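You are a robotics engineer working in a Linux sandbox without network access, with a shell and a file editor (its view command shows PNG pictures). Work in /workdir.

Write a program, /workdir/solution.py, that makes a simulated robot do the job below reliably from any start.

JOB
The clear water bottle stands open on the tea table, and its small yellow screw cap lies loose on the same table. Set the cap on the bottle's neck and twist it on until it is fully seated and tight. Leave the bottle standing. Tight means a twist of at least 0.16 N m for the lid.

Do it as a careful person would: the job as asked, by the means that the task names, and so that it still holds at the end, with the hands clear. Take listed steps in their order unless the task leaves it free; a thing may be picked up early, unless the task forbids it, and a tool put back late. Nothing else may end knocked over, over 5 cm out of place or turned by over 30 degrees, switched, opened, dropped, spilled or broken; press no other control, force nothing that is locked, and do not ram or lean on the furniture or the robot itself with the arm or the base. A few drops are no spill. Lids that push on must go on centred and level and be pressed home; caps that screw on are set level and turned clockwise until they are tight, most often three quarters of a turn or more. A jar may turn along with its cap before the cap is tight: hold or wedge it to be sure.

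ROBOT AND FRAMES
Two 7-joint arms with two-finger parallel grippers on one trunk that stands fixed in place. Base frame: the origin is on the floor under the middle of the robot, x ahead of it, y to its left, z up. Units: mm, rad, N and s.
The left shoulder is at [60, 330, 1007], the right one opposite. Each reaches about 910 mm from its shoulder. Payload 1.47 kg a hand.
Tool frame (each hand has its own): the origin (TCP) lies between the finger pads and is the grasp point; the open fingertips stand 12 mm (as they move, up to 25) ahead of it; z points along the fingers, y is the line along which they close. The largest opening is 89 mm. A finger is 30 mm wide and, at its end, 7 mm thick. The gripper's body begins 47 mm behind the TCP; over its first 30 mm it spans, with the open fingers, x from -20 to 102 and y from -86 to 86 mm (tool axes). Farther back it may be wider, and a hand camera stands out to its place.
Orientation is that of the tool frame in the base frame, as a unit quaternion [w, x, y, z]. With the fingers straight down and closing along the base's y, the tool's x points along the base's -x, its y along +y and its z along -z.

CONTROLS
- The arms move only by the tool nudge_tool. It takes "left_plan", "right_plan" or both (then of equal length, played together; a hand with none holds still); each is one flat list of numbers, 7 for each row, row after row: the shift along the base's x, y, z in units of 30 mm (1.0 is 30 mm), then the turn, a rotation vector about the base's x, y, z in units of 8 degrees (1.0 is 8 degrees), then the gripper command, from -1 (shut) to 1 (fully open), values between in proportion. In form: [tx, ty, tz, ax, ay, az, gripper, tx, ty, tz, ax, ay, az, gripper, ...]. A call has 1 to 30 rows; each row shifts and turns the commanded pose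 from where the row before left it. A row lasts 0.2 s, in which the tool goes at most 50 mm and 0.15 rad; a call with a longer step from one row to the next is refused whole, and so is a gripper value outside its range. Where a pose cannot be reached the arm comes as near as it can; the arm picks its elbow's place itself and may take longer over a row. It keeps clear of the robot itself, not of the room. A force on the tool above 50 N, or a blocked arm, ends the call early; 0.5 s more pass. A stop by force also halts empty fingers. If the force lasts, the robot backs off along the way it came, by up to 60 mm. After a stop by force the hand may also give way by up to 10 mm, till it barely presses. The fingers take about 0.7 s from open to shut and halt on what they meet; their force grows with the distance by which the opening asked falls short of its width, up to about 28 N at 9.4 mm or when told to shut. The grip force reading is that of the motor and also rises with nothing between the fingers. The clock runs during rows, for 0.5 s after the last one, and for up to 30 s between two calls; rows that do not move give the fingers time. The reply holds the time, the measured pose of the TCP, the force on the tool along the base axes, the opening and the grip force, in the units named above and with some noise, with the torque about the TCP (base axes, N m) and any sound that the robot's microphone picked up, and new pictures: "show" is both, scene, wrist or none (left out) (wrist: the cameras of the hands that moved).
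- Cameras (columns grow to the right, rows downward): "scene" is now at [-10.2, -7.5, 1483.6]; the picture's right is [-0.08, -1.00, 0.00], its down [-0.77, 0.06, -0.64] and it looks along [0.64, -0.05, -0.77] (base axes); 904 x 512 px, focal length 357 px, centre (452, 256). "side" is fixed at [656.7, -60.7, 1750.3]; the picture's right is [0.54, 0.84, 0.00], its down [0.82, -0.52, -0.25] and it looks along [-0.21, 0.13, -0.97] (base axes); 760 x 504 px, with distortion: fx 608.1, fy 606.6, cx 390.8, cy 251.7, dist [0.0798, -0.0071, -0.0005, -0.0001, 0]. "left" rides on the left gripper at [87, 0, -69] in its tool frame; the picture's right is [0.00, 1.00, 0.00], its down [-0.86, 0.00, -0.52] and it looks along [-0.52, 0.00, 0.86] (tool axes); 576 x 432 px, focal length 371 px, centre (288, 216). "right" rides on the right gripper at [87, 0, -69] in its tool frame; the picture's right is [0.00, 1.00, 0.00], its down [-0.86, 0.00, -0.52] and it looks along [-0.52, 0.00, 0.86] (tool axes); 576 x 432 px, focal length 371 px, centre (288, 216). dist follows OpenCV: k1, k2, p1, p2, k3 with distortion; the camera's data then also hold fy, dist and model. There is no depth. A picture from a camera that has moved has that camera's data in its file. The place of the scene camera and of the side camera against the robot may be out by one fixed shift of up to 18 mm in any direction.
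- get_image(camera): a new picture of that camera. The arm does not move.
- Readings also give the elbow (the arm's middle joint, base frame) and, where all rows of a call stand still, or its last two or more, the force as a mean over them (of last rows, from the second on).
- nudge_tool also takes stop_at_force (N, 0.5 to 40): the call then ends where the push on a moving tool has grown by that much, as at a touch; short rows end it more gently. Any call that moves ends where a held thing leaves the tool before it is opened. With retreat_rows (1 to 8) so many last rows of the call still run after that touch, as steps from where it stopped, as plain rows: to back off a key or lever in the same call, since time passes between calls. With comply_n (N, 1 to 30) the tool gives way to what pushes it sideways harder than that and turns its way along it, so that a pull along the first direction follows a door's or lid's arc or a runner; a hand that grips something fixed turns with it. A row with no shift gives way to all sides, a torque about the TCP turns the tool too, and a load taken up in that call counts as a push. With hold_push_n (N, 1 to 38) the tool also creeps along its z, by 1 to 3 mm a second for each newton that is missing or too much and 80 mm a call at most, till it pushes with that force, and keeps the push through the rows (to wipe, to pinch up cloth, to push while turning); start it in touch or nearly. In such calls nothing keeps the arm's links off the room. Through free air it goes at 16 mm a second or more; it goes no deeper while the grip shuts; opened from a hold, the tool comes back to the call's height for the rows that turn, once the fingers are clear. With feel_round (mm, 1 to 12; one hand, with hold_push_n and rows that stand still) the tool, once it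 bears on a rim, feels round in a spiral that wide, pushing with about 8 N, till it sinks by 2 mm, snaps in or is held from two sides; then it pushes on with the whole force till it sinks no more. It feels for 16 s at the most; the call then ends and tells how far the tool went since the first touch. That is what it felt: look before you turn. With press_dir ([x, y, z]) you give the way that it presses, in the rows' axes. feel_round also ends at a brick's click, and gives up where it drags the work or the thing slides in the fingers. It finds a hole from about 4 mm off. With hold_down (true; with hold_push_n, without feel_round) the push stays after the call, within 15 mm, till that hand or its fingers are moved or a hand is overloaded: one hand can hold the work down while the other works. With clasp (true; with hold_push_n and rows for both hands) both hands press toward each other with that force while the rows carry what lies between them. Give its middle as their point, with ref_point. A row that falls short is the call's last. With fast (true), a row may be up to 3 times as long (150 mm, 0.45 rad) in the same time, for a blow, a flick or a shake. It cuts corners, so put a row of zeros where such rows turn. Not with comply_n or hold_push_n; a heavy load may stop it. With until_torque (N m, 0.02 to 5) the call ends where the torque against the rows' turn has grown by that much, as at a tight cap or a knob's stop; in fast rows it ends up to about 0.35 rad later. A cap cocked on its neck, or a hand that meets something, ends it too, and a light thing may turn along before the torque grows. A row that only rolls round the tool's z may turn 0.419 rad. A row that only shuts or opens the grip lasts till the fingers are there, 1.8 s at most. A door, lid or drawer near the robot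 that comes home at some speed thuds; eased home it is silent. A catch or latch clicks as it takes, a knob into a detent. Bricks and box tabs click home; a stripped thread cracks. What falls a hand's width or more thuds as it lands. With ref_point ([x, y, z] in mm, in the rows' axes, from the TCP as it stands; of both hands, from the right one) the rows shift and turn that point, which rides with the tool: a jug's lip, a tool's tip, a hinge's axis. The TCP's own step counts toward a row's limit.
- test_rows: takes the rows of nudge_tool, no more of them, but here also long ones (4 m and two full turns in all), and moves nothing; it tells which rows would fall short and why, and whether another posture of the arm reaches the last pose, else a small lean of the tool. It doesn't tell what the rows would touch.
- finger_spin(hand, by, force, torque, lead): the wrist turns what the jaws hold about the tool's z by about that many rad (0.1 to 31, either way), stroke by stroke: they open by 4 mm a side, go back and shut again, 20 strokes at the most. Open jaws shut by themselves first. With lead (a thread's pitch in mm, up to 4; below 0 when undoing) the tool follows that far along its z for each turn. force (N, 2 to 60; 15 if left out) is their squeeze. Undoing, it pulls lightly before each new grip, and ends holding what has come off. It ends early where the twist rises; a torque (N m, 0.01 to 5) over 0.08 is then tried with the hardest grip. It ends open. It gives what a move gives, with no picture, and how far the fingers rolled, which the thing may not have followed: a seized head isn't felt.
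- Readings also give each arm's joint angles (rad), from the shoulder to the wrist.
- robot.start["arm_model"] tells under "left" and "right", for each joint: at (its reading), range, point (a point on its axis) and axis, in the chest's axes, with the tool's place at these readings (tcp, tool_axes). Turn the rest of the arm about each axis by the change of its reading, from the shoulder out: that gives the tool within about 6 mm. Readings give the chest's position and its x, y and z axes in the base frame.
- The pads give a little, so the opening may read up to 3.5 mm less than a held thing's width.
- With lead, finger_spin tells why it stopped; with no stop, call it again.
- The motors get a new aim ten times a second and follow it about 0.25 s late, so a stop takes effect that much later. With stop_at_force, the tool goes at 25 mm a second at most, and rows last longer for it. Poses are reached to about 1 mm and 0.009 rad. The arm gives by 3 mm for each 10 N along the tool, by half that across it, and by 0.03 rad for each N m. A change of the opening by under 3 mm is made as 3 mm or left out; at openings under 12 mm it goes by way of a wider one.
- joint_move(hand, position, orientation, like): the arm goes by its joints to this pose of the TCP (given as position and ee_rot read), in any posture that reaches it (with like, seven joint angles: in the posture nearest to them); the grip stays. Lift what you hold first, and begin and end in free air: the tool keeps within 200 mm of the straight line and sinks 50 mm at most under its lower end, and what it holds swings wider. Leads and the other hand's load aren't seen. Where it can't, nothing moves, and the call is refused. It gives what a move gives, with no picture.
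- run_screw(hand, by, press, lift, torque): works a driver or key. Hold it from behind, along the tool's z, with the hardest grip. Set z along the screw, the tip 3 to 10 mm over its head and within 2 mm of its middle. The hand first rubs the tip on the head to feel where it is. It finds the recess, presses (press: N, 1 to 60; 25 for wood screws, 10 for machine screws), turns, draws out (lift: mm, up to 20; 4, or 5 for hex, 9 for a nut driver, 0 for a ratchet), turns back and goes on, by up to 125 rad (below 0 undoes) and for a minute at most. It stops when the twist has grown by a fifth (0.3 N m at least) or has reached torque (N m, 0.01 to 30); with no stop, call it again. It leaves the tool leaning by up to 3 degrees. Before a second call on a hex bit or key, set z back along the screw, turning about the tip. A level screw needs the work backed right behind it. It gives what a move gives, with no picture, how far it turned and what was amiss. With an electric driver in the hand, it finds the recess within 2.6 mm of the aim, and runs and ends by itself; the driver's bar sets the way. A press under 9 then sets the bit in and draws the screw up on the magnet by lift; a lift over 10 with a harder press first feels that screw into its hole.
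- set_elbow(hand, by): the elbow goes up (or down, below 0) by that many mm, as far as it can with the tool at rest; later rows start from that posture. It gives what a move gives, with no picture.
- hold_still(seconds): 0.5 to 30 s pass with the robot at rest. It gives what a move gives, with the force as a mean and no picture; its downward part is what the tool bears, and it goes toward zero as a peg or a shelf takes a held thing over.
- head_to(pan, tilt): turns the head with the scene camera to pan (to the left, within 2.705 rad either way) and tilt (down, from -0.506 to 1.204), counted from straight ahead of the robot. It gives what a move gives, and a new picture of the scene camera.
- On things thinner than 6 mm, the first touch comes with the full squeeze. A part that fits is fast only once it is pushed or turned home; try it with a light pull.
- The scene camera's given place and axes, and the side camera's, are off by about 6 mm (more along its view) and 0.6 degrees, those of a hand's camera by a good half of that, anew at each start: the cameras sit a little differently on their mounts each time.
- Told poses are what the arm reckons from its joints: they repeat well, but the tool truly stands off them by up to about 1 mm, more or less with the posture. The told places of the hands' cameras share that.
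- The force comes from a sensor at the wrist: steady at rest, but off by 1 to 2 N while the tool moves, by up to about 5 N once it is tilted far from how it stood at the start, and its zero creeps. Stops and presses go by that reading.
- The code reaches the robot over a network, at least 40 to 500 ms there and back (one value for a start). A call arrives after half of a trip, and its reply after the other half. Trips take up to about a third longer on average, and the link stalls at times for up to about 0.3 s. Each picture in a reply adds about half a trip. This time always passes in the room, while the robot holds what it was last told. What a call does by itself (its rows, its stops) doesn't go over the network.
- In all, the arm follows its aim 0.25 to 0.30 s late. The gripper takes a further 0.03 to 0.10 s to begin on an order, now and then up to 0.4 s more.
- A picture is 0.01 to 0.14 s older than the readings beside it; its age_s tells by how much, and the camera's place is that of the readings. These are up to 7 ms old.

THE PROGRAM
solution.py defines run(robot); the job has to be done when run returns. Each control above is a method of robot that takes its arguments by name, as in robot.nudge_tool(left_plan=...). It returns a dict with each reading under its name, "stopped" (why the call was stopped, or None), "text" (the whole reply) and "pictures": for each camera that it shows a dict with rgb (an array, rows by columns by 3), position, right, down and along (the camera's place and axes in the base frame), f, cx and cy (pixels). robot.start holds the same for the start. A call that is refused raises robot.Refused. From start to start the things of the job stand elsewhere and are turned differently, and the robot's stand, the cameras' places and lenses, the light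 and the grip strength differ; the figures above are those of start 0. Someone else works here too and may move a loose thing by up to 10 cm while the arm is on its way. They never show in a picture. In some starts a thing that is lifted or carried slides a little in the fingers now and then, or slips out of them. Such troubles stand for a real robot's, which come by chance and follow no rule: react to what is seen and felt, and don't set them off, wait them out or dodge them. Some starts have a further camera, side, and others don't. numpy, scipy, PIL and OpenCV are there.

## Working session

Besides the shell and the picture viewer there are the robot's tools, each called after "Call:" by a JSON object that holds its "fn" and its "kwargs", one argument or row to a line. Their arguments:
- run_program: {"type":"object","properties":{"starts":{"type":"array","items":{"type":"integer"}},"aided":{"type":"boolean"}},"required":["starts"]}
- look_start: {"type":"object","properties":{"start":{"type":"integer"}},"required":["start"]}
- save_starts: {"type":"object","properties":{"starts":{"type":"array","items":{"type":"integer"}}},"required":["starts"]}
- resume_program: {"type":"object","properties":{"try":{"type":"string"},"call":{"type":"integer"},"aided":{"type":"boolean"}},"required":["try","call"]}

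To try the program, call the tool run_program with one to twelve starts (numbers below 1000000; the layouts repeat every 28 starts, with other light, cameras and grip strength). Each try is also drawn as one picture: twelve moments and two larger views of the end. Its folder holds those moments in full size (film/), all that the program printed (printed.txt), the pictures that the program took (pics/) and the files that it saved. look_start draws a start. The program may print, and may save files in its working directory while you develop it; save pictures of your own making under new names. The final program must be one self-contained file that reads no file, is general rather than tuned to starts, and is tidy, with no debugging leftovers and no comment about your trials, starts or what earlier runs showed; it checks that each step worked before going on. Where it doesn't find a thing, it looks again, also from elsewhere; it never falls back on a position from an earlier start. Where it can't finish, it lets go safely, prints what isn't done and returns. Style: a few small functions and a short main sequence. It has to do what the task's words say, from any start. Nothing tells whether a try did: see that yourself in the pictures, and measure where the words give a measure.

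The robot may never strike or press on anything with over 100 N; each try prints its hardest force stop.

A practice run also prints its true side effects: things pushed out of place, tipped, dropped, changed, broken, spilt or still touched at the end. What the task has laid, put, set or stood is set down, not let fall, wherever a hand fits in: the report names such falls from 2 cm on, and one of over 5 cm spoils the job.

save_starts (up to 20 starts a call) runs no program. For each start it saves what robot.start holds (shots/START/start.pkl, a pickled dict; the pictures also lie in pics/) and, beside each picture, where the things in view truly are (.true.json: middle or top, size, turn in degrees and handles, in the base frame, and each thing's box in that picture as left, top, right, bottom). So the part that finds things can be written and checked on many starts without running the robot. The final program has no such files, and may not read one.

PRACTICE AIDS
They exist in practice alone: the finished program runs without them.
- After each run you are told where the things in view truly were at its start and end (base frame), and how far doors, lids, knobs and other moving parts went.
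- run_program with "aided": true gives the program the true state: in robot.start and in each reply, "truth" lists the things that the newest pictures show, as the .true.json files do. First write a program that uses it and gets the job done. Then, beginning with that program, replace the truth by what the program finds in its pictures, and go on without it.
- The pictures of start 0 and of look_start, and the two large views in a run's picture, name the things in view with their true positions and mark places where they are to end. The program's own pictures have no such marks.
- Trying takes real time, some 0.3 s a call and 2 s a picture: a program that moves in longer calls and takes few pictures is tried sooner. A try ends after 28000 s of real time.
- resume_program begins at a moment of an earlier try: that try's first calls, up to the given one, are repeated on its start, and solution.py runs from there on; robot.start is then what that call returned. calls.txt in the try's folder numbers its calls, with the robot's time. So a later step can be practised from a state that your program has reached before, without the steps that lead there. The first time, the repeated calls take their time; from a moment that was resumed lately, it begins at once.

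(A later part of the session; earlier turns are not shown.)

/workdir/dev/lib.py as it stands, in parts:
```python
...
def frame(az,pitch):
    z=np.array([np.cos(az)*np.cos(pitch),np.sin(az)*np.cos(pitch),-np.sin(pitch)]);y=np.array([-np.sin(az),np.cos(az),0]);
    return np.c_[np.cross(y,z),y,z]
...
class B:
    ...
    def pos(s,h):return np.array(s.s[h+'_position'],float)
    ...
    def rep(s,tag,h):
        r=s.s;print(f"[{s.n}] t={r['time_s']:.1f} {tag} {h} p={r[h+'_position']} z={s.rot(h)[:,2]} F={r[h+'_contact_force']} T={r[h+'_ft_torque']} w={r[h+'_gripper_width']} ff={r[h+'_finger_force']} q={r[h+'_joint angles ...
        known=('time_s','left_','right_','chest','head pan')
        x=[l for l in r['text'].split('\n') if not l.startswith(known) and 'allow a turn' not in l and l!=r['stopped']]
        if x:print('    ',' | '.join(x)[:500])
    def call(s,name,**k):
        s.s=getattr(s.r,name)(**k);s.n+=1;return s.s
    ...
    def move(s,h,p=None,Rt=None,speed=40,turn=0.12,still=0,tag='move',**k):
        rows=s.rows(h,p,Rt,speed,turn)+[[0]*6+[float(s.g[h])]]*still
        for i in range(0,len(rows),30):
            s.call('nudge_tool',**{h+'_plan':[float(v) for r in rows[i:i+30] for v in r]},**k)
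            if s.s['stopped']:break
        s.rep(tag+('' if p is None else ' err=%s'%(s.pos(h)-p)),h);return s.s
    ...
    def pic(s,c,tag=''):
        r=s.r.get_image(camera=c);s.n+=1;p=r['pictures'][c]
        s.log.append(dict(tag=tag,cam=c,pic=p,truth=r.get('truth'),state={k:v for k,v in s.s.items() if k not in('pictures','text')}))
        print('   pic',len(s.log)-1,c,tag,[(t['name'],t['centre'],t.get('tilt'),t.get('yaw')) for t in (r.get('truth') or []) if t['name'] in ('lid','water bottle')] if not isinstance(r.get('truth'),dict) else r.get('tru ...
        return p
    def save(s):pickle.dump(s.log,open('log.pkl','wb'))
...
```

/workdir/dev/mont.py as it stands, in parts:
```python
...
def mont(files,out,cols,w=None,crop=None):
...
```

View /workdir/dev/m.png

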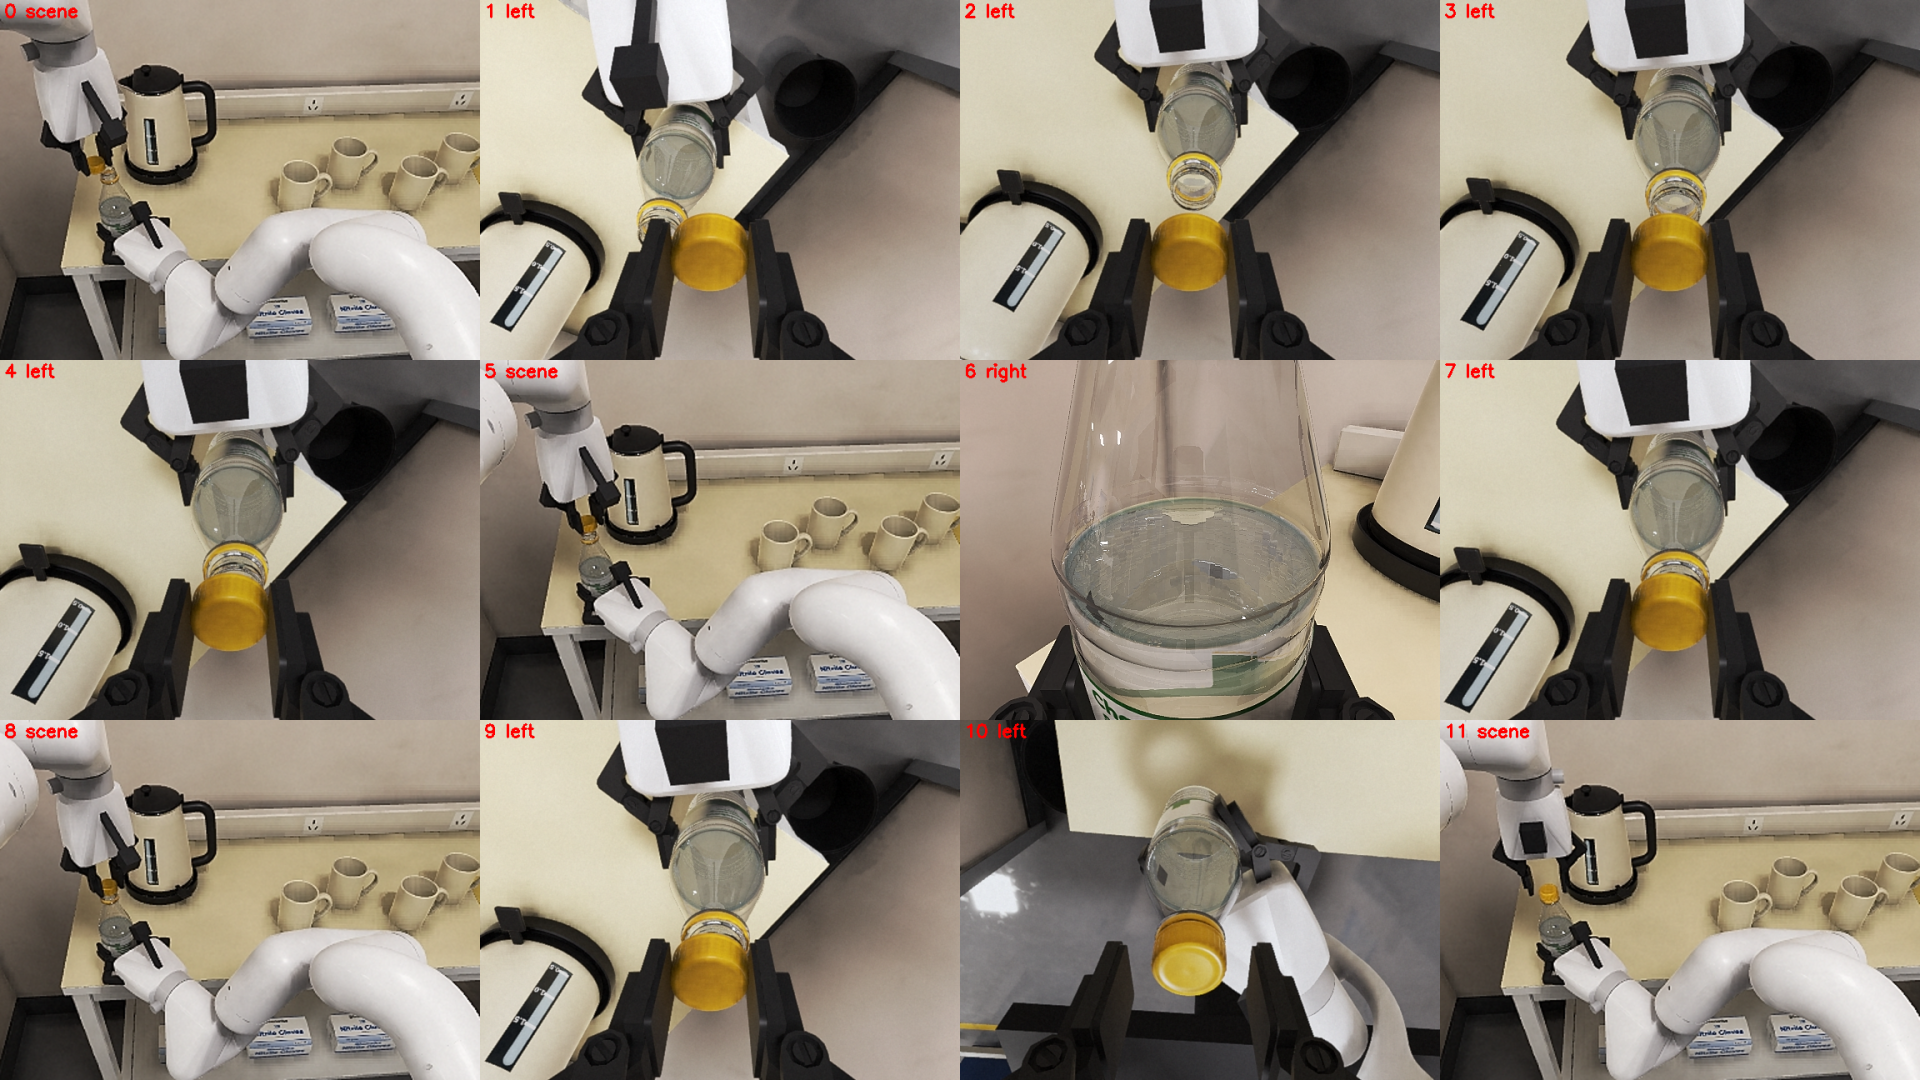

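```bash
cd /workdir; sed -n '66,80p' runs/005_start0/calls.txt; cat > solution.py <<'E'
import sys;sys.path.insert(0,'/workdir/dev')
from lib import *
def run(robot):
    b=B(robot)
    try: go(b,robot)
    finally: b.save()
def go(b,robot):
    b.g['left']=-1
    b.move('left',still=3,hold_push_n=8,feel_round=4);b.pic('left')
    b.move('left',still=3);b.pic('left')
    for i in range(14):
        rows=[0,0,0,0,0,-2.5,-1]*(1)
        b.call('nudge_tool',left_plan=rows+[0,0,0,0,0,0,-1]*2,until_torque=0.15,hold_push_n=4) if 0 else b.call('nudge_tool',left_plan=[0,0,-0.15/30,0,0,-1.25,-1]*2+[0,0,0,0,0,0,-1]*2,until_torque=0.15)
        b.rep('turn','left');print('    R',b.s['right_ft_torque'],b.s['right_contact_force'])
        if i%3==0:b.pic('left')
    b.pic('left')
E
```

```text
66 73.3 s nudge_tool
67 73.3 s get_image
68 73.4 s get_image
69 73.5 s get_image
70 75.9 s nudge_tool
71 77.3 s nudge_tool
72 77.4 s get_image
73 77.5 s get_image
74 79.5 s nudge_tool
75 79.6 s get_image
76 115.7 s finger_spin
77 115.8 s get_image
78 115.8 s get_image
```

Call:
{"fn": "resume_program", "kwargs": {
  "try": "runs/005_start0",
  "call": 71,
  "aided": true
}}

```text
start 0: the program ran to its end; ended at 107 s after 24 calls; force stops 0; side effects: water bottle is still touched; picture: runs/006_start0/film.png
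truly, at the start (base frame, mm): water bottle middle [708.0, -49.0, 906.0], turned -85.0 degrees
truly, at the end (base frame, mm): water bottle middle [604.0, 119.0, 907.0], turned -66.0 degrees; kettle switch middle [813.0, -7.0, 838.0], turned to 0.0 degrees (shut 0.0, open 14.0); kettle lid middle [911.0, 45.0, 1015.0], turned to -0.0 degrees (shut 0.0, open 82.0); kettle middle [910.0, 17.0, 914.0], turned -90.0 degrees; kettle base middle [910.0, 48.0, 811.0], turned -90.0 degrees; mug middle [730.0, -270.0, 847.0], turned -90.0 degrees
truly, parts that move: kettle switch turns from 0 (shut) to 14 (open) degrees: 0 at the start, 0 to 0 on the way, 0 at the end; kettle lid turns from 0 (shut) to 82 (open) degrees: -0 at the start, -0 to -0 on the way, -0 at the end
 q=[-0.305, 1.414, 2.189, 1.258, -1.604, 2.192, -3.061] stop=None
     left hand out of reach, approached as far as the arm can: row 1 (row 1: joint 7 at its end (1 is at the shoulder); short by 0.0 mm and 0.175 rad)
    R [-0.1, 0.2, 0.02] [-0.3, 0.9, -3.0]
[17] t=103.0 turn left p=[604.4, 118.3, 1037.6] z=[ 0.01 -0.01 -1.  ] F=[0.7, 0.2, 2.3] T=[-0.03, 0.04, -0.01] w=0.0 ff=22.5 q=[-0.305, 1.414, 2.189, 1.258, -1.604, 2.192, -3.061] stop=None
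     left hand out of reach, approached as far as the arm can: row 1 (row 1: joint 7 at its end (1 is at the shoulder); short by 0.0 mm and 0.175 rad)
    R [-0.08, 0.17, 0.01] [-0.3, 1.2, -3.2]
   pic 5 left  [('water bottle', [604.0, 119.0, 907.0], 2, -66.0), ('lid', [645.0, 33.0, 806.0], 0, -9.0)]
[19] t=103.9 turn left p=[604.4, 118.3, 1037.6] z=[ 0.01 -0.01 -1.  ] F=[0.6, 0.2, 2.4] T=[-0.03, 0.04, 0.01] w=0.0 ff=22.7 q=[-0.305, 1.414, 2.189, 1.258, -1.604, 2.192, -3.061] stop=None
     left hand out of reach, approached as far as the arm can: row 1 (row 1: joint 7 at its end (1 is at the shoulder); short by 0.0 mm and 0.175 rad)
    R [-0.09, 0.19, 0.0] [-0.4, 1.0, -3.1]
[20] t=104.7 turn left p=[604.4, 118.3, 1037.6] z=[ 0.01 -0.01 -1.  ] F=[0.6, 0.1, 2.3] T=[-0.02, 0.04, -0.01] w=0.0 ff=23.0 q=[-0.305, 1.414, 2.189, 1.258, -1.604, 2.192, -3.061] stop=None
     left hand out of reach, approached as far as the arm can: row 1 (row 1: joint 7 at its end (1 is at the shoulder); short by 0.0 mm and 0.175 rad)
    R [-0.09, 0.19, -0.01] [-0.2, 1.2, -3.1]
[21] t=105.5 turn left p=[604.4, 118.3, 1037.6] z=[ 0.01 -0.01 -1.  ] F=[0.5, 0.2, 2.4] T=[-0.04, 0.03, 0.0] w=0.0 ff=22.6 q=[-0.305, 1.414, 2.189, 1.258, -1.604, 2.192, -3.061] stop=None
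     left hand out of reach, approached as far as the arm can: row 1 (row 1: joint 7 at its end (1 is at the shoulder); short by 0.0 mm and 0.175 rad)
    R [-0.09, 0.18, 0.01] [-0.2, 1.1, -3.2]
   pic 6 left  [('water bottle', [604.0, 119.0, 907.0], 2, -66.0), ('lid', [645.0, 33.0, 806.0], 0, -9.0)]
[23] t=106.4 turn left p=[604.4, 118.3, 1037.6] z=[ 0.01 -0.01 -1.  ] F=[0.6, 0.2, 2.3] T=[-0.03, 0.04, 0.0] w=0.0 ff=23.0 q=[-0.305, 1.414, 2.189, 1.258, -1.604, 2.192, -3.061] stop=None
     left hand out of reach, approached as far as the arm can: row 1 (row 1: joint 7 at its end (1 is at the shoulder); short by 0.0 mm and 0.175 rad)
    R [-0.09, 0.19, 0.01] [-0.2, 1.0, -3.1]
   pic 7 left  [('water bottle', [604.0, 119.0, 907.0], 2, -66.0), ('lid', [645.0, 33.0, 806.0], 0, -9.0)]
```

```bash
cd /workdir; cat runs/006_start0/printed.txt | sed 's/water bottle/B/g; s/stop=None//; s/z=\[[^]]*\]//; s/q=\[[^]]*, \([^,]*\)\]/q7=\1/' | cut -c1-330
```

```text
[1] t=90.2 move left p=[604.6, 118.1, 1038.4]  F=[-0.1, 0.2, 0.6] T=[-0.01, 0.09, 0.0] w=0.0 ff=22.9 q7=-2.337 stop=stopped in row 4 (left hand): the held thing left the tool; the commanded pose is now the measured one
     the left tool went since the first touch: [-1.8, -2.4, 0.1]
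   pic 0 left  [('B', [604.0, 119.0, 908.0], 2, -66.0), ('lid', [645.0, 33.0, 806.0], 0, -9.0)]
[3] t=91.7 move left p=[604.7, 118.0, 1038.3]  F=[0.3, -0.1, 0.2] T=[-0.01, 0.07, 0.0] w=0.0 ff=22.7 q7=-2.337 
   pic 1 left  [('B', [604.0, 119.0, 907.0], 3, -66.0), ('lid', [645.0, 33.0, 806.0], 0, -9.0)]
[5] t=93.2 turn left p=[604.7, 118.2, 1038.3]  F=[-0.2, -0.1, 0.2] T=[0.0, 0.0, 0.0] w=0.0 ff=22.9 q7=-2.67 
    R [-0.1, 0.21, 0.05] [0.8, 0.2, -3.3]
   pic 2 left  [('B', [604.0, 119.0, 907.0], 3, -66.0), ('lid', [645.0, 33.0, 806.0], 0, -9.0)]
[7] t=94.7 turn left p=[604.4, 118.0, 1038.2]  F=[-0.2, 0.3, 0.4] T=[0.0, 0.0, 0.0] w=0.0 ff=22.9 q7=-2.997 
    R [-0.05, 0.18, 0.0] [0.5, 0.2, -3.5]
[8] t=96.4 turn left p=[604.2, 118.2, 1037.9]  F=[0.3, 0.0, -0.2] T=[-0.03, 0.04, 0.0] w=0.0 ff=22.6 q7=-3.06 
    R [-0.1, 0.18, 0.0] [0.7, 0.8, -2.9]
[9] t=97.8 turn left p=[604.7, 117.6, 1037.6]  F=[0.1, 0.0, 0.0] T=[0.01, 0.01, 0.0] w=0.0 ff=22.3 q7=-3.063 
    R [-0.09, 0.17, 0.03] [0.8, 0.7, -2.8]
   pic 3 left  [('B', [604.0, 119.0, 907.0], 3, -66.0), ('lid', [645.0, 33.0, 806.0], 0, -9.0)]
[11] t=98.9 turn left p=[604.3, 118.3, 1037.8]  F=[0.5, 1.0, 1.7] T=[-0.05, 0.02, -0.02] w=0.0 ff=22.3 q7=-3.06 
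     left hand out of reach, approached as far as the arm can: row 1 (row 1: joint 7 at its end (1 is at the shoulder); short by 1.0 mm and 0.052 rad)
    R [-0.01, 0.09, 0.06] [0.4, 0.0, -2.7]
[12] t=99.7 turn left p=[604.3, 118.3, 1037.6]  F=[0.6, 0.3, 2.3] T=[-0.01, 0.05, -0.01] w=0.0 ff=22.5 q7=-3.061 
     left hand out of reach, approached as far as the arm can: row 1 (row 1: joint 7 at its end (1 is at the shoulder); short by 0.0 mm and 0.175 rad)
    R [-0.07, 0.19, 0.0] [-0.1, 1.1, -2.8]
[13] t=100.5 turn left p=[604.4, 118.3, 1037.6]  F=[0.6, 0.2, 2.4] T=[-0.02, 0.04, 0.0] w=0.0 ff=22.8 q7=-3.061 
     left hand out of reach, approached as far as the arm can: row 1 (row 1: joint 7 at its end (1 is at the shoulder); short by 0.0 mm and 0.175 rad)
    R [-0.07, 0.17, -0.03] [-0.3, 1.4, -3.2]
   pic 4 left  [('B', [604.0, 119.0, 907.0], 2, -66.0), ('lid', [645.0, 33.0, 806.0], 0, -9.0)]
[15] t=101.4 turn left p=[604.4, 118.3, 1037.6]  F=[0.5, 0.3, 2.4] T=[-0.04, 0.03, 0.0] w=0.0 ff=22.3 q7=-3.061 
     left hand out of reach, approached as far as the arm can: row 1 (row 1: joint 7 at its end (1 is at the shoulder); short by 0.0 mm and 0.175 rad)
    R [-0.08, 0.19, -0.02] [-0.5, 1.2, -3.1]
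[16] t=102.2 turn left p=[604.4, 118.3, 1037.6]  F=[0.5, 0.1, 2.4] T=[-0.02, 0.03, 0.0] w=0.0 ff=23.0 q7=-3.061 
     left hand out of reach, approached as far as the arm can: row 1 (row 1: joint 7 at its end (1 is at the shoulder); short by 0.0 mm and 0.175 rad)
    R [-0.1, 0.2, 0.02] [-0.3, 0.9, -3.0]
[17] t=103.0 turn left p=[604.4, 118.3, 1037.6]  F=[0.7, 0.2, 2.3] T=[-0.03, 0.04, -0.01] w=0.0 ff=22.5 q7=-3.061 
     left hand out of reach, approached as far as the arm can: row 1 (row 1: joint 7 at its end (1 is at the shoulder); short by 0.0 mm and 0.175 rad)
    R [-0.08, 0.17, 0.01] [-0.3, 1.2, -3.2]
   pic 5 left  [('B', [604.0, 119.0, 907.0], 2, -66.0), ('lid', [645.0, 33.0, 806.0], 0, -9.0)]
[19] t=103.9 turn left p=[604.4, 118.3, 1037.6]  F=[0.6, 0.2, 2.4] T=[-0.03, 0.04, 0.01] w=0.0 ff=22.7 q7=-3.061 
     left hand out of reach, approached as far as the arm can: row 1 (row 1: joint 7 at its end (1 is at the shoulder); short by 0.0 mm and 0.175 rad)
    R [-0.09, 0.19, 0.0] [-0.4, 1.0, -3.1]
[20] t=104.7 turn left p=[604.4, 118.3, 1037.6]  F=[0.6, 0.1, 2.3] T=[-0.02, 0.04, -0.01] w=0.0 ff=23.0 q7=-3.061 
     left hand out of reach, approached as far as the arm can: row 1 (row 1: joint 7 at its end (1 is at the shoulder); short by 0.0 mm and 0.175 rad)
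    R [-0.09, 0.19, -0.01] [-0.2, 1.2, -3.1]
[21] t=105.5 turn left p=[604.4, 118.3, 1037.6]  F=[0.5, 0.2, 2.4] T=[-0.04, 0.03, 0.0] w=0.0 ff=22.6 q7=-3.061 
     left hand out of reach, approached as far as the arm can: row 1 (row 1: joint 7 at its end (1 is at the shoulder); short by 0.0 mm and 0.175 rad)
    R [-0.09, 0.18, 0.01] [-0.2, 1.1, -3.2]
   pic 6 left  [('B', [604.0, 119.0, 907.0], 2, -66.0), ('lid', [645.0, 33.0, 806.0], 0, -9.0)]
[23] t=106.4 turn left p=[604.4, 118.3, 1037.6]  F=[0.6, 0.2, 2.3] T=[-0.03, 0.04, 0.0] w=0.0 ff=23.0 q7=-3.061 
     left hand out of reach, approached as far as the arm can: row 1 (row 1: joint 7 at its end (1 is at the shoulder); short by 0.0 mm and 0.175 rad)
    R [-0.09, 0.19, 0.01] [-0.2, 1.0, -3.1]
   pic 7 left  [('B', [604.0, 119.0, 907.0], 2, -66.0), ('lid', [645.0, 33.0, 806.0], 0, -9.0)]
```

```bash
cd /workdir; cat > solution.py <<'E'
import sys;sys.path.insert(0,'/workdir/dev')
from lib import *
def run(robot):
    b=B(robot)
    try: go(b,robot)
    finally: b.save()
def go(b,robot):
    b.g['left']=-1
    Rt=frame(0.6,np.pi/2)
    c=np.array([604.3,121.3,0])
    for d in [(0,0),(1,0),(2,0),(3,0),(-1,0),(-2,0),(-3,0),(0,1),(0,2),(0,3),(0,-1),(0,-2),(0,-3),(0,0)]:
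        t=c+[*d,1044]
        b.move('left',t,Rt,still=1,tag='AT %s'%(d,));b.pic('left')
        b.move('left',b.pos('left')*[1,1,0]+[0,0,1028],speed=1.2,stop_at_force=2.5,tag='DOWN');b.pic('left')
        b.move('left',b.pos('left')*[1,1,0]+[0,0,1044],speed=5,tag='UP')
E
```

```text
(no output)
```

Call:
{"fn": "resume_program", "kwargs": {
  "try": "runs/005_start0",
  "call": 66,
  "aided": true
}}

```text
start 0: the program ran to its end; ended at 129 s after 70 calls; force stops 0; side effects: water bottle is still touched; water bottle/cap is still touched; picture: runs/007_start0/film.png
truly, at the start (base frame, mm): water bottle middle [708.0, -49.0, 906.0], turned -85.0 degrees
truly, at the end (base frame, mm): water bottle middle [604.0, 120.0, 907.0], turned -66.0 degrees; lid middle [604.0, 120.0, 1027.0], turned 35.0 degrees; kettle switch middle [813.0, -7.0, 838.0], turned to 0.0 degrees (shut 0.0, open 14.0); kettle lid middle [911.0, 45.0, 1015.0], turned to -0.0 degrees (shut 0.0, open 82.0); kettle middle [910.0, 17.0, 914.0], turned -90.0 degrees; kettle base middle [910.0, 48.0, 811.0], turned -90.0 degrees; mug middle [730.0, -270.0, 847.0], turned -90.0 degrees
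truly, parts that move: kettle switch turns from 0 (shut) to 14 (open) degrees: 0 at the start, 0 to 0 on the way, 0 at the end; kettle lid turns from 0 (shut) to 82 (open) degrees: -0 at the start, -0 to -0 on the way, -0 at the end
, 0.305, 1.468, -2.354] stop=stopped in row 9 (left hand): the force on the tool changed by as much as was asked; the commanded pose now lies on the row's line, as far along as the tool got
   pic 23 left  [('water bottle', [604.0, 120.0, 907.0], 2, -66.0), ('lid', [605.0, 118.0, 1020.0], 0, 34.0)]
[60] t=119.8 UP err=[-0.4  0.1  0.3] left p=[604.2, 119.1, 1044.3] z=[-0.01  0.   -1.  ] F=[0.4, 0.4, -0.7] T=[-0.06, 0.06, 0.01] w=31.2 ff=27.2 q=[0.881, 0.475, -0.719, 1.299, 0.305, 1.485, -2.353] stop=None
[61] t=120.8 AT (0, -3) err=[-0.1 -0.1 -0.3] left p=[604.2, 118.2, 1043.7] z=[ 0.   -0.01 -1.  ] F=[0.6, 0.2, -0.7] T=[-0.03, 0.08, -0.01] w=31.2 ff=27.3 q=[0.888, 0.463, -0.719, 1.318, 0.305, 1.466, -2.353] stop=None
   pic 24 left  [('water bottle', [604.0, 120.0, 907.0], 2, -66.0), ('lid', [605.0, 117.0, 1026.0], 1, 34.0)]
[63] t=123.1 DOWN err=[ 0.8 -0.1 10.2] left p=[605.0, 118.1, 1038.2] z=[ 0.   -0.01 -1.  ] F=[0.2, 0.2, -0.2] T=[0.0, 0.07, 0.0] w=31.2 ff=27.2 q=[0.888, 0.464, -0.716, 1.333, 0.305, 1.45, -2.353] stop=stopped in row 8 (left hand): the force on the tool changed by as much as was asked; the commanded pose now lies on the row's line, as far along as the tool got
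   pic 25 left  [('water bottle', [604.0, 120.0, 907.0], 2, -66.0), ('lid', [605.0, 117.0, 1021.0], 0, 34.0)]
[65] t=124.2 UP err=[-0.2  0.2 -0.4] left p=[604.8, 118.3, 1043.6] z=[ 0.   -0.01 -1.  ] F=[0.1, 0.1, -0.8] T=[-0.01, 0.0, 0.0] w=31.2 ff=26.5 q=[0.883, 0.463, -0.714, 1.316, 0.304, 1.466, -2.351] stop=None
[66] t=125.2 AT (0, 0) err=[-0.5 -0.1  0.6] left p=[603.8, 121.2, 1044.6] z=[ 0.  0. -1.] F=[0.1, 0.1, -0.3] T=[0.0, 0.01, 0.0] w=31.2 ff=27.3 q=[0.887, 0.459, -0.717, 1.319, 0.293, 1.468, -2.342] stop=None
   pic 26 left  [('water bottle', [604.0, 120.0, 907.0], 2, -66.0), ('lid', [604.0, 120.0, 1027.0], 0, 35.0)]
[68] t=127.6 DOWN err=[0.4 0.1 9.8] left p=[604.2, 121.3, 1037.8] z=[ 0.  0. -1.] F=[0.5, -0.5, -0.1] T=[0.06, 0.07, 0.0] w=31.2 ff=27.1 q=[0.888, 0.457, -0.712, 1.342, 0.291, 1.447, -2.342] stop=stopped in row 9 (left hand): the force on the tool changed by as much as was asked; the commanded pose now lies on the row's line, as far along as the tool got
   pic 27 left  [('water bottle', [604.0, 120.0, 907.0], 2, -66.0), ('lid', [604.0, 120.0, 1020.0], 0, 35.0)]
[70] t=128.7 UP err=[-0.1  0.2  0.4] left p=[604.1, 121.5, 1044.4] z=[ 0.  0. -1.] F=[0.3, 0.1, -0.4] T=[-0.01, 0.04, 0.0] w=31.2 ff=27.7 q=[0.881, 0.457, -0.71, 1.321, 0.29, 1.466, -2.34] stop=None
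```

```bash
cd /workdir; cat runs/007_start0/printed.txt | sed 's/water bottle/B/g; s/stop=None//; s/z=\[[^]]*\]//; s/q=\[[^]]*, \([^,]*\)\]//; s/err=\[[^]]*\]//' | cut -c1-130 | awk '/AT/{print} /DOWN/{print; getline; print}'
```

```text
[1] t=74.0 AT (0, 0)  left p=[604.4, 120.9, 1043.8]  F=[0.3, -0.1, -0.3] T=[0.02, 0.05, 0.0] w=31.2 ff=27.1  
[3] t=75.9 DOWN  left p=[604.8, 120.8, 1040.7]  F=[0.2, -0.2, -0.2] T=[0.02, 0.05, 0.02] w=31.2 ff=27.5  stop=stopped in row 6 (le
   pic 1 left  [('B', [604.0, 120.0, 907.0], 2, -66.0), ('lid', [605.0, 120.0, 1020.0], 0, 35.0)]
[6] t=77.8 AT (1, 0)  left p=[605.9, 121.7, 1044.1]  F=[0.2, 0.0, -0.6] T=[-0.01, 0.03, 0.0] w=31.2 ff=27.2  
[8] t=79.8 DOWN  left p=[606.0, 121.9, 1040.7]  F=[0.1, -0.3, 0.1] T=[0.06, 0.05, 0.0] w=31.2 ff=27.8  stop=stopped in row 6 (left
   pic 3 left  [('B', [604.0, 120.0, 907.0], 2, -66.0), ('lid', [606.0, 121.0, 1020.0], 1, 34.0)]
[11] t=81.7 AT (2, 0)  left p=[606.9, 120.8, 1044.7]  F=[0.6, 0.3, -0.1] T=[-0.04, 0.09, 0.0] w=31.2 ff=27.6  
[13] t=83.5 DOWN  left p=[607.0, 120.8, 1040.8]  F=[0.0, 0.7, 0.4] T=[-0.08, 0.04, -0.01] w=31.2 ff=27.2  stop=stopped in row 6 (l
   pic 5 left  [('B', [604.0, 120.0, 907.0], 2, -66.0), ('lid', [607.0, 120.0, 1020.0], 0, 34.0)]
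[16] t=85.5 AT (3, 0)  left p=[607.1, 121.0, 1043.7]  F=[0.5, 0.0, -0.6] T=[0.0, 0.06, 0.0] w=31.2 ff=27.4  
[18] t=87.4 DOWN  left p=[607.0, 121.4, 1041.0]  F=[0.3, -0.1, -0.1] T=[0.03, 0.06, 0.0] w=31.2 ff=27.2  stop=stopped in row 6 (le
   pic 7 left  [('B', [604.0, 120.0, 907.0], 2, -66.0), ('lid', [607.0, 120.0, 1021.0], 1, 34.0)]
[21] t=89.3 AT (-1, 0)  left p=[603.2, 121.8, 1043.8]  F=[-0.2, 0.3, -0.4] T=[-0.04, -0.01, 0.0] w=31.2 ff=27.6  
[23] t=91.3 DOWN  left p=[602.9, 121.6, 1040.7]  F=[0.4, 0.4, 0.1] T=[-0.04, 0.07, 0.0] w=31.2 ff=27.5  stop=stopped in row 6 (lef
   pic 9 left  [('B', [604.0, 120.0, 907.0], 2, -66.0), ('lid', [603.0, 121.0, 1020.0], 0, 34.0)]
[26] t=93.2 AT (-2, 0)  left p=[602.1, 120.7, 1043.9]  F=[-0.2, -0.3, -0.2] T=[0.04, -0.03, 0.0] w=31.2 ff=27.3  
[28] t=95.1 DOWN  left p=[602.4, 120.9, 1040.3]  F=[0.0, 0.2, 0.6] T=[-0.02, 0.02, 0.0] w=31.2 ff=27.9  stop=stopped in row 6 (lef
   pic 11 left  [('B', [604.0, 120.0, 907.0], 2, -66.0), ('lid', [603.0, 120.0, 1020.0], 0, 34.0)]
[31] t=97.0 AT (-3, 0)  left p=[600.9, 121.3, 1044.4]  F=[0.3, 0.0, -0.6] T=[-0.01, 0.04, 0.0] w=31.2 ff=27.5  
[33] t=98.9 DOWN  left p=[601.2, 121.7, 1040.8]  F=[0.2, 0.1, 0.5] T=[0.01, 0.03, 0.0] w=31.2 ff=27.5  stop=stopped in row 6 (left
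   pic 13 left  [('B', [604.0, 120.0, 907.0], 2, -66.0), ('lid', [601.0, 120.0, 1020.0], 1, 35.0)]
[36] t=100.8 AT (0, 1)  left p=[604.3, 121.9, 1043.5]  F=[0.3, 0.2, -0.4] T=[-0.02, 0.04, 0.0] w=31.2 ff=27.1  
[38] t=102.7 DOWN  left p=[604.7, 122.3, 1040.4]  F=[-0.1, -0.1, 0.3] T=[0.02, 0.01, 0.0] w=31.2 ff=27.6  stop=stopped in row 6 (l
   pic 15 left  [('B', [604.0, 120.0, 907.0], 2, -66.0), ('lid', [605.0, 121.0, 1020.0], 0, 34.0)]
[41] t=104.6 AT (0, 2)  left p=[603.6, 123.2, 1044.4]  F=[0.4, 0.4, -0.4] T=[-0.05, 0.06, 0.01] w=31.2 ff=27.7  
[43] t=106.6 DOWN  left p=[604.2, 123.3, 1040.7]  F=[0.3, 0.0, 0.4] T=[0.01, 0.07, 0.01] w=31.2 ff=27.8  stop=stopped in row 6 (le
   pic 17 left  [('B', [604.0, 120.0, 907.0], 2, -66.0), ('lid', [604.0, 122.0, 1020.0], 0, 34.0)]
[46] t=108.5 AT (0, 3)  left p=[603.9, 124.6, 1043.7]  F=[0.5, 0.0, -0.3] T=[0.0, 0.07, 0.01] w=31.2 ff=27.0  
[48] t=110.5 DOWN  left p=[604.5, 124.6, 1040.5]  F=[0.1, 0.2, 0.2] T=[-0.03, 0.04, 0.0] w=31.2 ff=27.1  stop=stopped in row 7 (le
   pic 19 left  [('B', [604.0, 120.0, 907.0], 2, -66.0), ('lid', [605.0, 123.0, 1020.0], 1, 34.0)]
[51] t=112.4 AT (0, -1)  left p=[604.1, 119.4, 1044.0]  F=[0.2, 0.3, -0.5] T=[-0.04, 0.04, 0.0] w=31.2 ff=27.5  
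[53] t=114.3 DOWN  left p=[604.3, 119.7, 1040.5]  F=[0.4, 0.0, 0.3] T=[0.02, 0.11, 0.0] w=31.2 ff=27.0  stop=stopped in row 6 (lef
   pic 21 left  [('B', [604.0, 120.0, 907.0], 2, -66.0), ('lid', [604.0, 119.0, 1020.0], 0, 34.0)]
[56] t=116.2 AT (0, -2)  left p=[604.1, 119.9, 1043.9]  F=[0.2, 0.2, -0.4] T=[-0.02, 0.03, 0.0] w=31.2 ff=27.2  
[58] t=118.7 DOWN  left p=[604.6, 119.0, 1037.7]  F=[0.6, 0.2, 0.3] T=[-0.02, 0.13, 0.01] w=31.2 ff=27.6  stop=stopped in row 9 (l
   pic 23 left  [('B', [604.0, 120.0, 907.0], 2, -66.0), ('lid', [605.0, 118.0, 1020.0], 0, 34.0)]
[61] t=120.8 AT (0, -3)  left p=[604.2, 118.2, 1043.7]  F=[0.6, 0.2, -0.7] T=[-0.03, 0.08, -0.01] w=31.2 ff=27.3  
[63] t=123.1 DOWN  left p=[605.0, 118.1, 1038.2]  F=[0.2, 0.2, -0.2] T=[0.0, 0.07, 0.0] w=31.2 ff=27.2  stop=stopped in row 8 (lef
   pic 25 left  [('B', [604.0, 120.0, 907.0], 2, -66.0), ('lid', [605.0, 117.0, 1021.0], 0, 34.0)]
[66] t=125.2 AT (0, 0)  left p=[603.8, 121.2, 1044.6]  F=[0.1, 0.1, -0.3] T=[0.0, 0.01, 0.0] w=31.2 ff=27.3  
[68] t=127.6 DOWN  left p=[604.2, 121.3, 1037.8]  F=[0.5, -0.5, -0.1] T=[0.06, 0.07, 0.0] w=31.2 ff=27.1  stop=stopped in row 9 (l
   pic 27 left  [('B', [604.0, 120.0, 907.0], 2, -66.0), ('lid', [604.0, 120.0, 1020.0], 0, 35.0)]
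```

```bash
cd /workdir; grep pic runs/007_start0/printed.txt | sed -n '1,2p;21,24p'; python3 - <<'E'
import pickle,cv2,sys
sys.path.insert(0,'dev');from mont import mont
L=pickle.load(open('runs/007_start0/log.pkl','rb'));L5=pickle.load(open('runs/005_start0/log.pkl','rb'))
ims=[]
for n,l in [('5:4',L5[4]),('5:7',L5[7])]+[(str(i),L[i]) for i in (0,1,7,13,19,21,22,23,25,27)]:
    im=l['pic']['rgb'][170:370,200:360,::-1].copy();cv2.putText(im,n,(2,12),0,.4,(0,0,255));ims.append(im)
    print(n,l['state']['right_position'],l['state']['right_ee_rot'],l['state']['right_contact_force'],l['state']['right_gripper_width'],l['state']['right_finger_force'])
mont(ims,'dev/m.png',6,320)
E
```

```text
   pic 0 left  [('water bottle', [604.0, 120.0, 907.0], 2, -66.0), ('lid', [605.0, 120.0, 1023.0], 0, 35.0)]
   pic 1 left  [('water bottle', [604.0, 120.0, 907.0], 2, -66.0), ('lid', [605.0, 120.0, 1020.0], 0, 35.0)]
   pic 20 left  [('water bottle', [604.0, 120.0, 907.0], 2, -66.0), ('lid', [604.0, 119.0, 1024.0], 0, 34.0)]
   pic 21 left  [('water bottle', [604.0, 120.0, 907.0], 2, -66.0), ('lid', [604.0, 119.0, 1020.0], 0, 34.0)]
   pic 22 left  [('water bottle', [604.0, 120.0, 907.0], 2, -66.0), ('lid', [604.0, 119.0, 1026.0], 0, 34.0)]
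   pic 23 left  [('water bottle', [604.0, 120.0, 907.0], 2, -66.0), ('lid', [605.0, 118.0, 1020.0], 0, 34.0)]
5:4 [605.6, 120.1, 885.3] [-0.239, 0.665, 0.24, 0.666] [0.8, 0.6, -3.2] 60.1 23.9
5:7 [605.6, 120.1, 885.3] [-0.237, 0.665, 0.239, 0.666] [0.4, 0.4, -3.4] 60.1 24.3
0 [604.9, 120.0, 892.3] [-0.238, 0.665, 0.241, 0.666] [1.1, 0.6, 0.1] 59.6 23.3
1 [604.9, 120.0, 892.3] [-0.238, 0.665, 0.241, 0.666] [1.2, 0.5, 0.2] 59.6 22.6
7 [604.8, 120.0, 892.2] [-0.238, 0.665, 0.24, 0.666] [1.0, 0.7, 0.5] 59.6 23.3
13 [604.8, 119.9, 892.2] [-0.239, 0.665, 0.24, 0.665] [0.9, 0.3, 0.4] 59.6 22.6
19 [604.9, 119.9, 892.2] [-0.239, 0.665, 0.24, 0.665] [1.0, 0.3, 0.1] 59.6 23.3
21 [604.9, 119.9, 892.2] [-0.239, 0.665, 0.24, 0.665] [1.3, 0.8, 0.4] 59.6 23.1
22 [604.8, 119.9, 892.2] [-0.238, 0.665, 0.24, 0.666] [0.8, 0.3, 0.5] 59.6 22.8
23 [604.8, 119.9, 892.2] [-0.238, 0.665, 0.241, 0.666] [0.9, 0.5, 0.2] 59.6 23.0
25 [604.8, 119.9, 892.2] [-0.238, 0.665, 0.239, 0.666] [0.9, 0.3, 0.4] 59.6 23.2
27 [604.8, 120.0, 892.2] [-0.238, 0.665, 0.241, 0.666] [0.7, 0.8, 0.2] 59.6 22.5
```

View /workdir/dev/m.png

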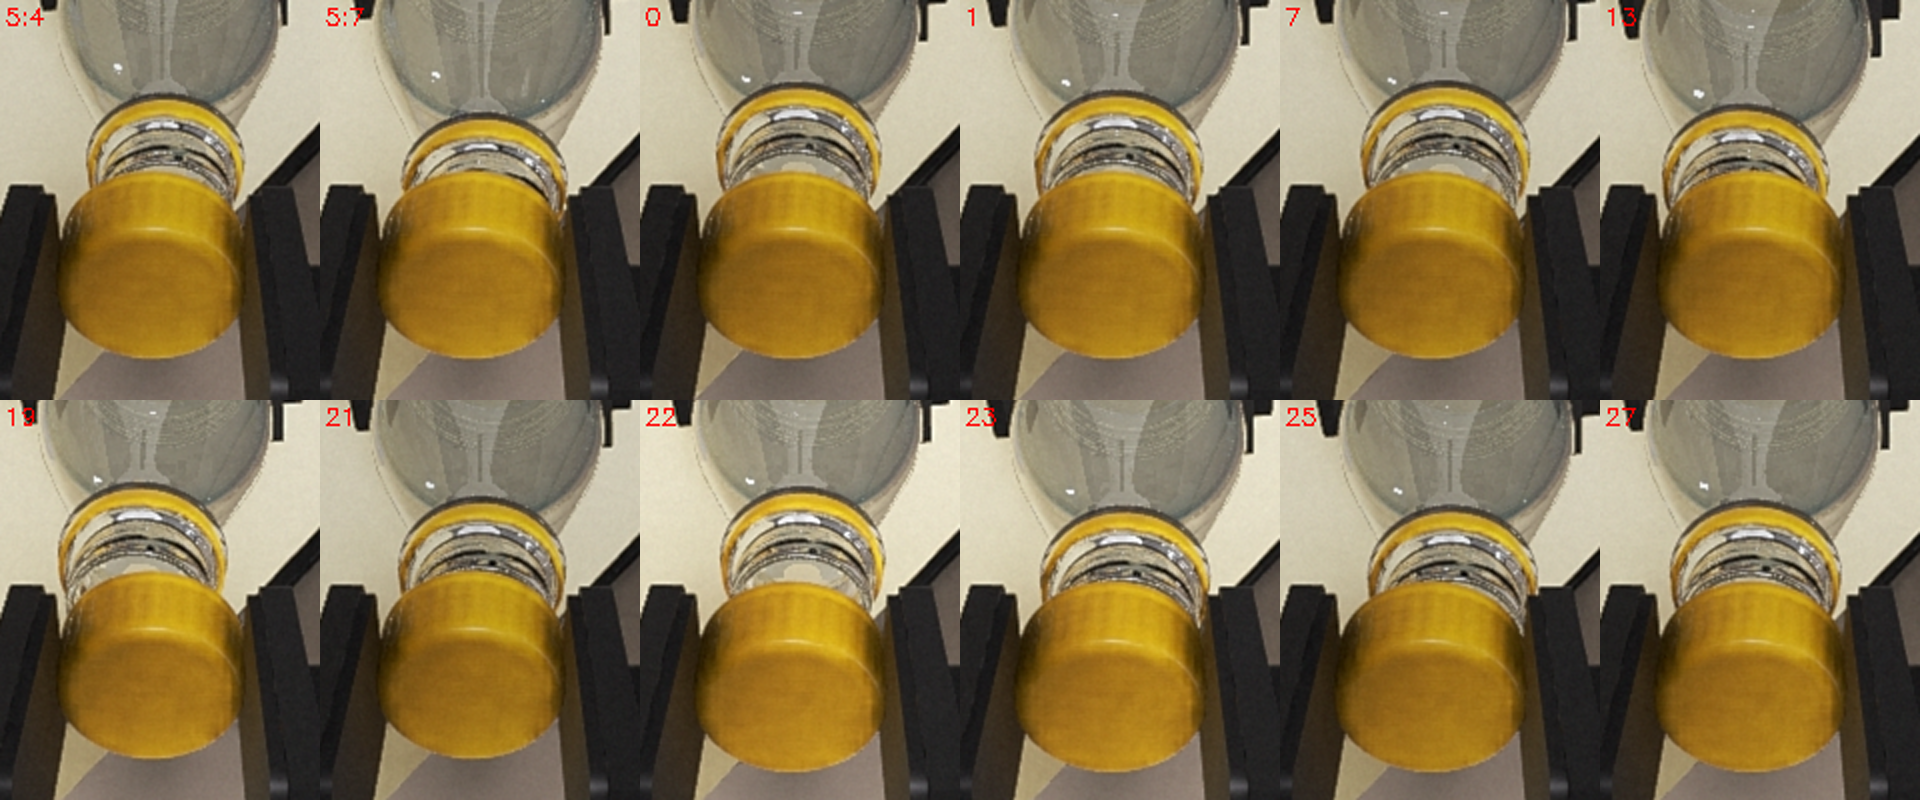

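```bash
cd /workdir; cat > dev/vis.py <<'E'
import numpy as np,cv2
from scipy.optimize import least_squares
from scipy.spatial.transform import Rotation as R
def project(p,P):
    d=np.asarray(P,float)-p['position'];w=d@p['along']
    return np.stack([p['cx']+p['f']*(d@p['right'])/w,p['cy']+p['f']*(d@p['down'])/w],-1)
def yel(rgb):
    r,g,b=cv2.split(cv2.GaussianBlur(rgb.astype('f'),(0,0),0.6))
    return (np.minimum(r,1.25*g)-b)/(r+25)*(g<1.1*r)
E
python3 - <<'E'
import sys,pickle;sys.path.insert(0,'dev')
from vis import *;from mont import mont
import json
ims=[]
for i in range(0,28):
    s=pickle.load(open(f'shots/{i}/start.pkl','rb'))
    row=[]
    for c in ('left','right'):
        p=s['pictures'][c];y=yel(p['rgb']);t=np.median(y[230:270,200:300])
        ys=np.sort(y.ravel())[::-1]
        row.append('%s table %.2f top60 %.2f p2000 %.2f'%(c,t,ys[60],ys[2000]))
        if i in(3,6,14,19,22,25) and c=='right':
            ims.append(p['rgb'][200:,:,::-1]);ims.append(cv2.applyColorMap(np.clip(y[200:]*255,0,255).astype('uint8'),cv2.COLORMAP_JET))
    print(i,row)
mont(ims,'dev/m.png',4,480)
E
```

```text
0 ['left table 0.11 top60 0.76 p2000 0.27', 'right table 0.21 top60 0.76 p2000 0.32']
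1 ['left table 0.09 top60 0.76 p2000 0.25', 'right table 0.11 top60 0.72 p2000 0.27']
2 ['left table 0.11 top60 0.73 p2000 0.29', 'right table 0.19 top60 0.67 p2000 0.29']
3 ['left table 0.24 top60 0.77 p2000 0.30', 'right table 0.22 top60 0.77 p2000 0.35']
4 ['left table 0.18 top60 0.77 p2000 0.30', 'right table 0.15 top60 0.71 p2000 0.29']
5 ['left table 0.19 top60 0.78 p2000 0.34', 'right table 0.23 top60 0.78 p2000 0.32']
6 ['left table 0.15 top60 0.73 p2000 0.35', 'right table 0.21 top60 0.69 p2000 0.33']
7 ['left table 0.19 top60 0.78 p2000 0.35', 'right table 0.18 top60 0.76 p2000 0.54']
8 ['left table 0.18 top60 0.75 p2000 0.31', 'right table 0.23 top60 0.70 p2000 0.36']
9 ['left table 0.23 top60 0.77 p2000 0.35', 'right table 0.30 top60 0.70 p2000 0.38']
10 ['left table 0.12 top60 0.76 p2000 0.27', 'right table 0.21 top60 0.77 p2000 0.33']
11 ['left table 0.18 top60 0.77 p2000 0.30', 'right table 0.17 top60 0.77 p2000 0.35']
12 ['left table 0.14 top60 0.78 p2000 0.30', 'right table 0.24 top60 0.78 p2000 0.55']
13 ['left table 0.14 top60 0.75 p2000 0.24', 'right table 0.07 top60 0.72 p2000 0.21']
14 ['left table 0.20 top60 0.76 p2000 0.30', 'right table 0.15 top60 0.71 p2000 0.29']
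15 ['left table 0.14 top60 0.76 p2000 0.29', 'right table 0.09 top60 0.56 p2000 0.47']
16 ['left table 0.16 top60 0.77 p2000 0.25', 'right table 0.17 top60 0.77 p2000 0.54']
17 ['left table 0.16 top60 0.77 p2000 0.31', 'right table 0.20 top60 0.77 p2000 0.30']
18 ['left table 0.11 top60 0.75 p2000 0.26', 'right table 0.19 top60 0.76 p2000 0.54']
19 ['left table 0.19 top60 0.78 p2000 0.33', 'right table 0.21 top60 0.77 p2000 0.50']
20 ['left table 0.05 top60 0.72 p2000 0.30', 'right table 0.17 top60 0.66 p2000 0.29']
21 ['left table 0.17 top60 0.78 p2000 0.32', 'right table 0.19 top60 0.78 p2000 0.34']
22 ['left table 0.20 top60 0.79 p2000 0.35', 'right table 0.21 top60 0.76 p2000 0.35']
23 ['left table 0.18 top60 0.78 p2000 0.30', 'right table 0.21 top60 0.68 p2000 0.55']
24 ['left table 0.14 top60 0.78 p2000 0.34', 'right table 0.20 top60 0.74 p2000 0.33']
25 ['left table 0.14 top60 0.78 p2000 0.31', 'right table 0.13 top60 0.29 p2000 0.26']
26 ['left table 0.17 top60 0.77 p2000 0.29', 'right table 0.19 top60 0.77 p2000 0.32']
27 ['left table 0.24 top60 0.78 p2000 0.36', 'right table 0.22 top60 0.78 p2000 0.35']
```

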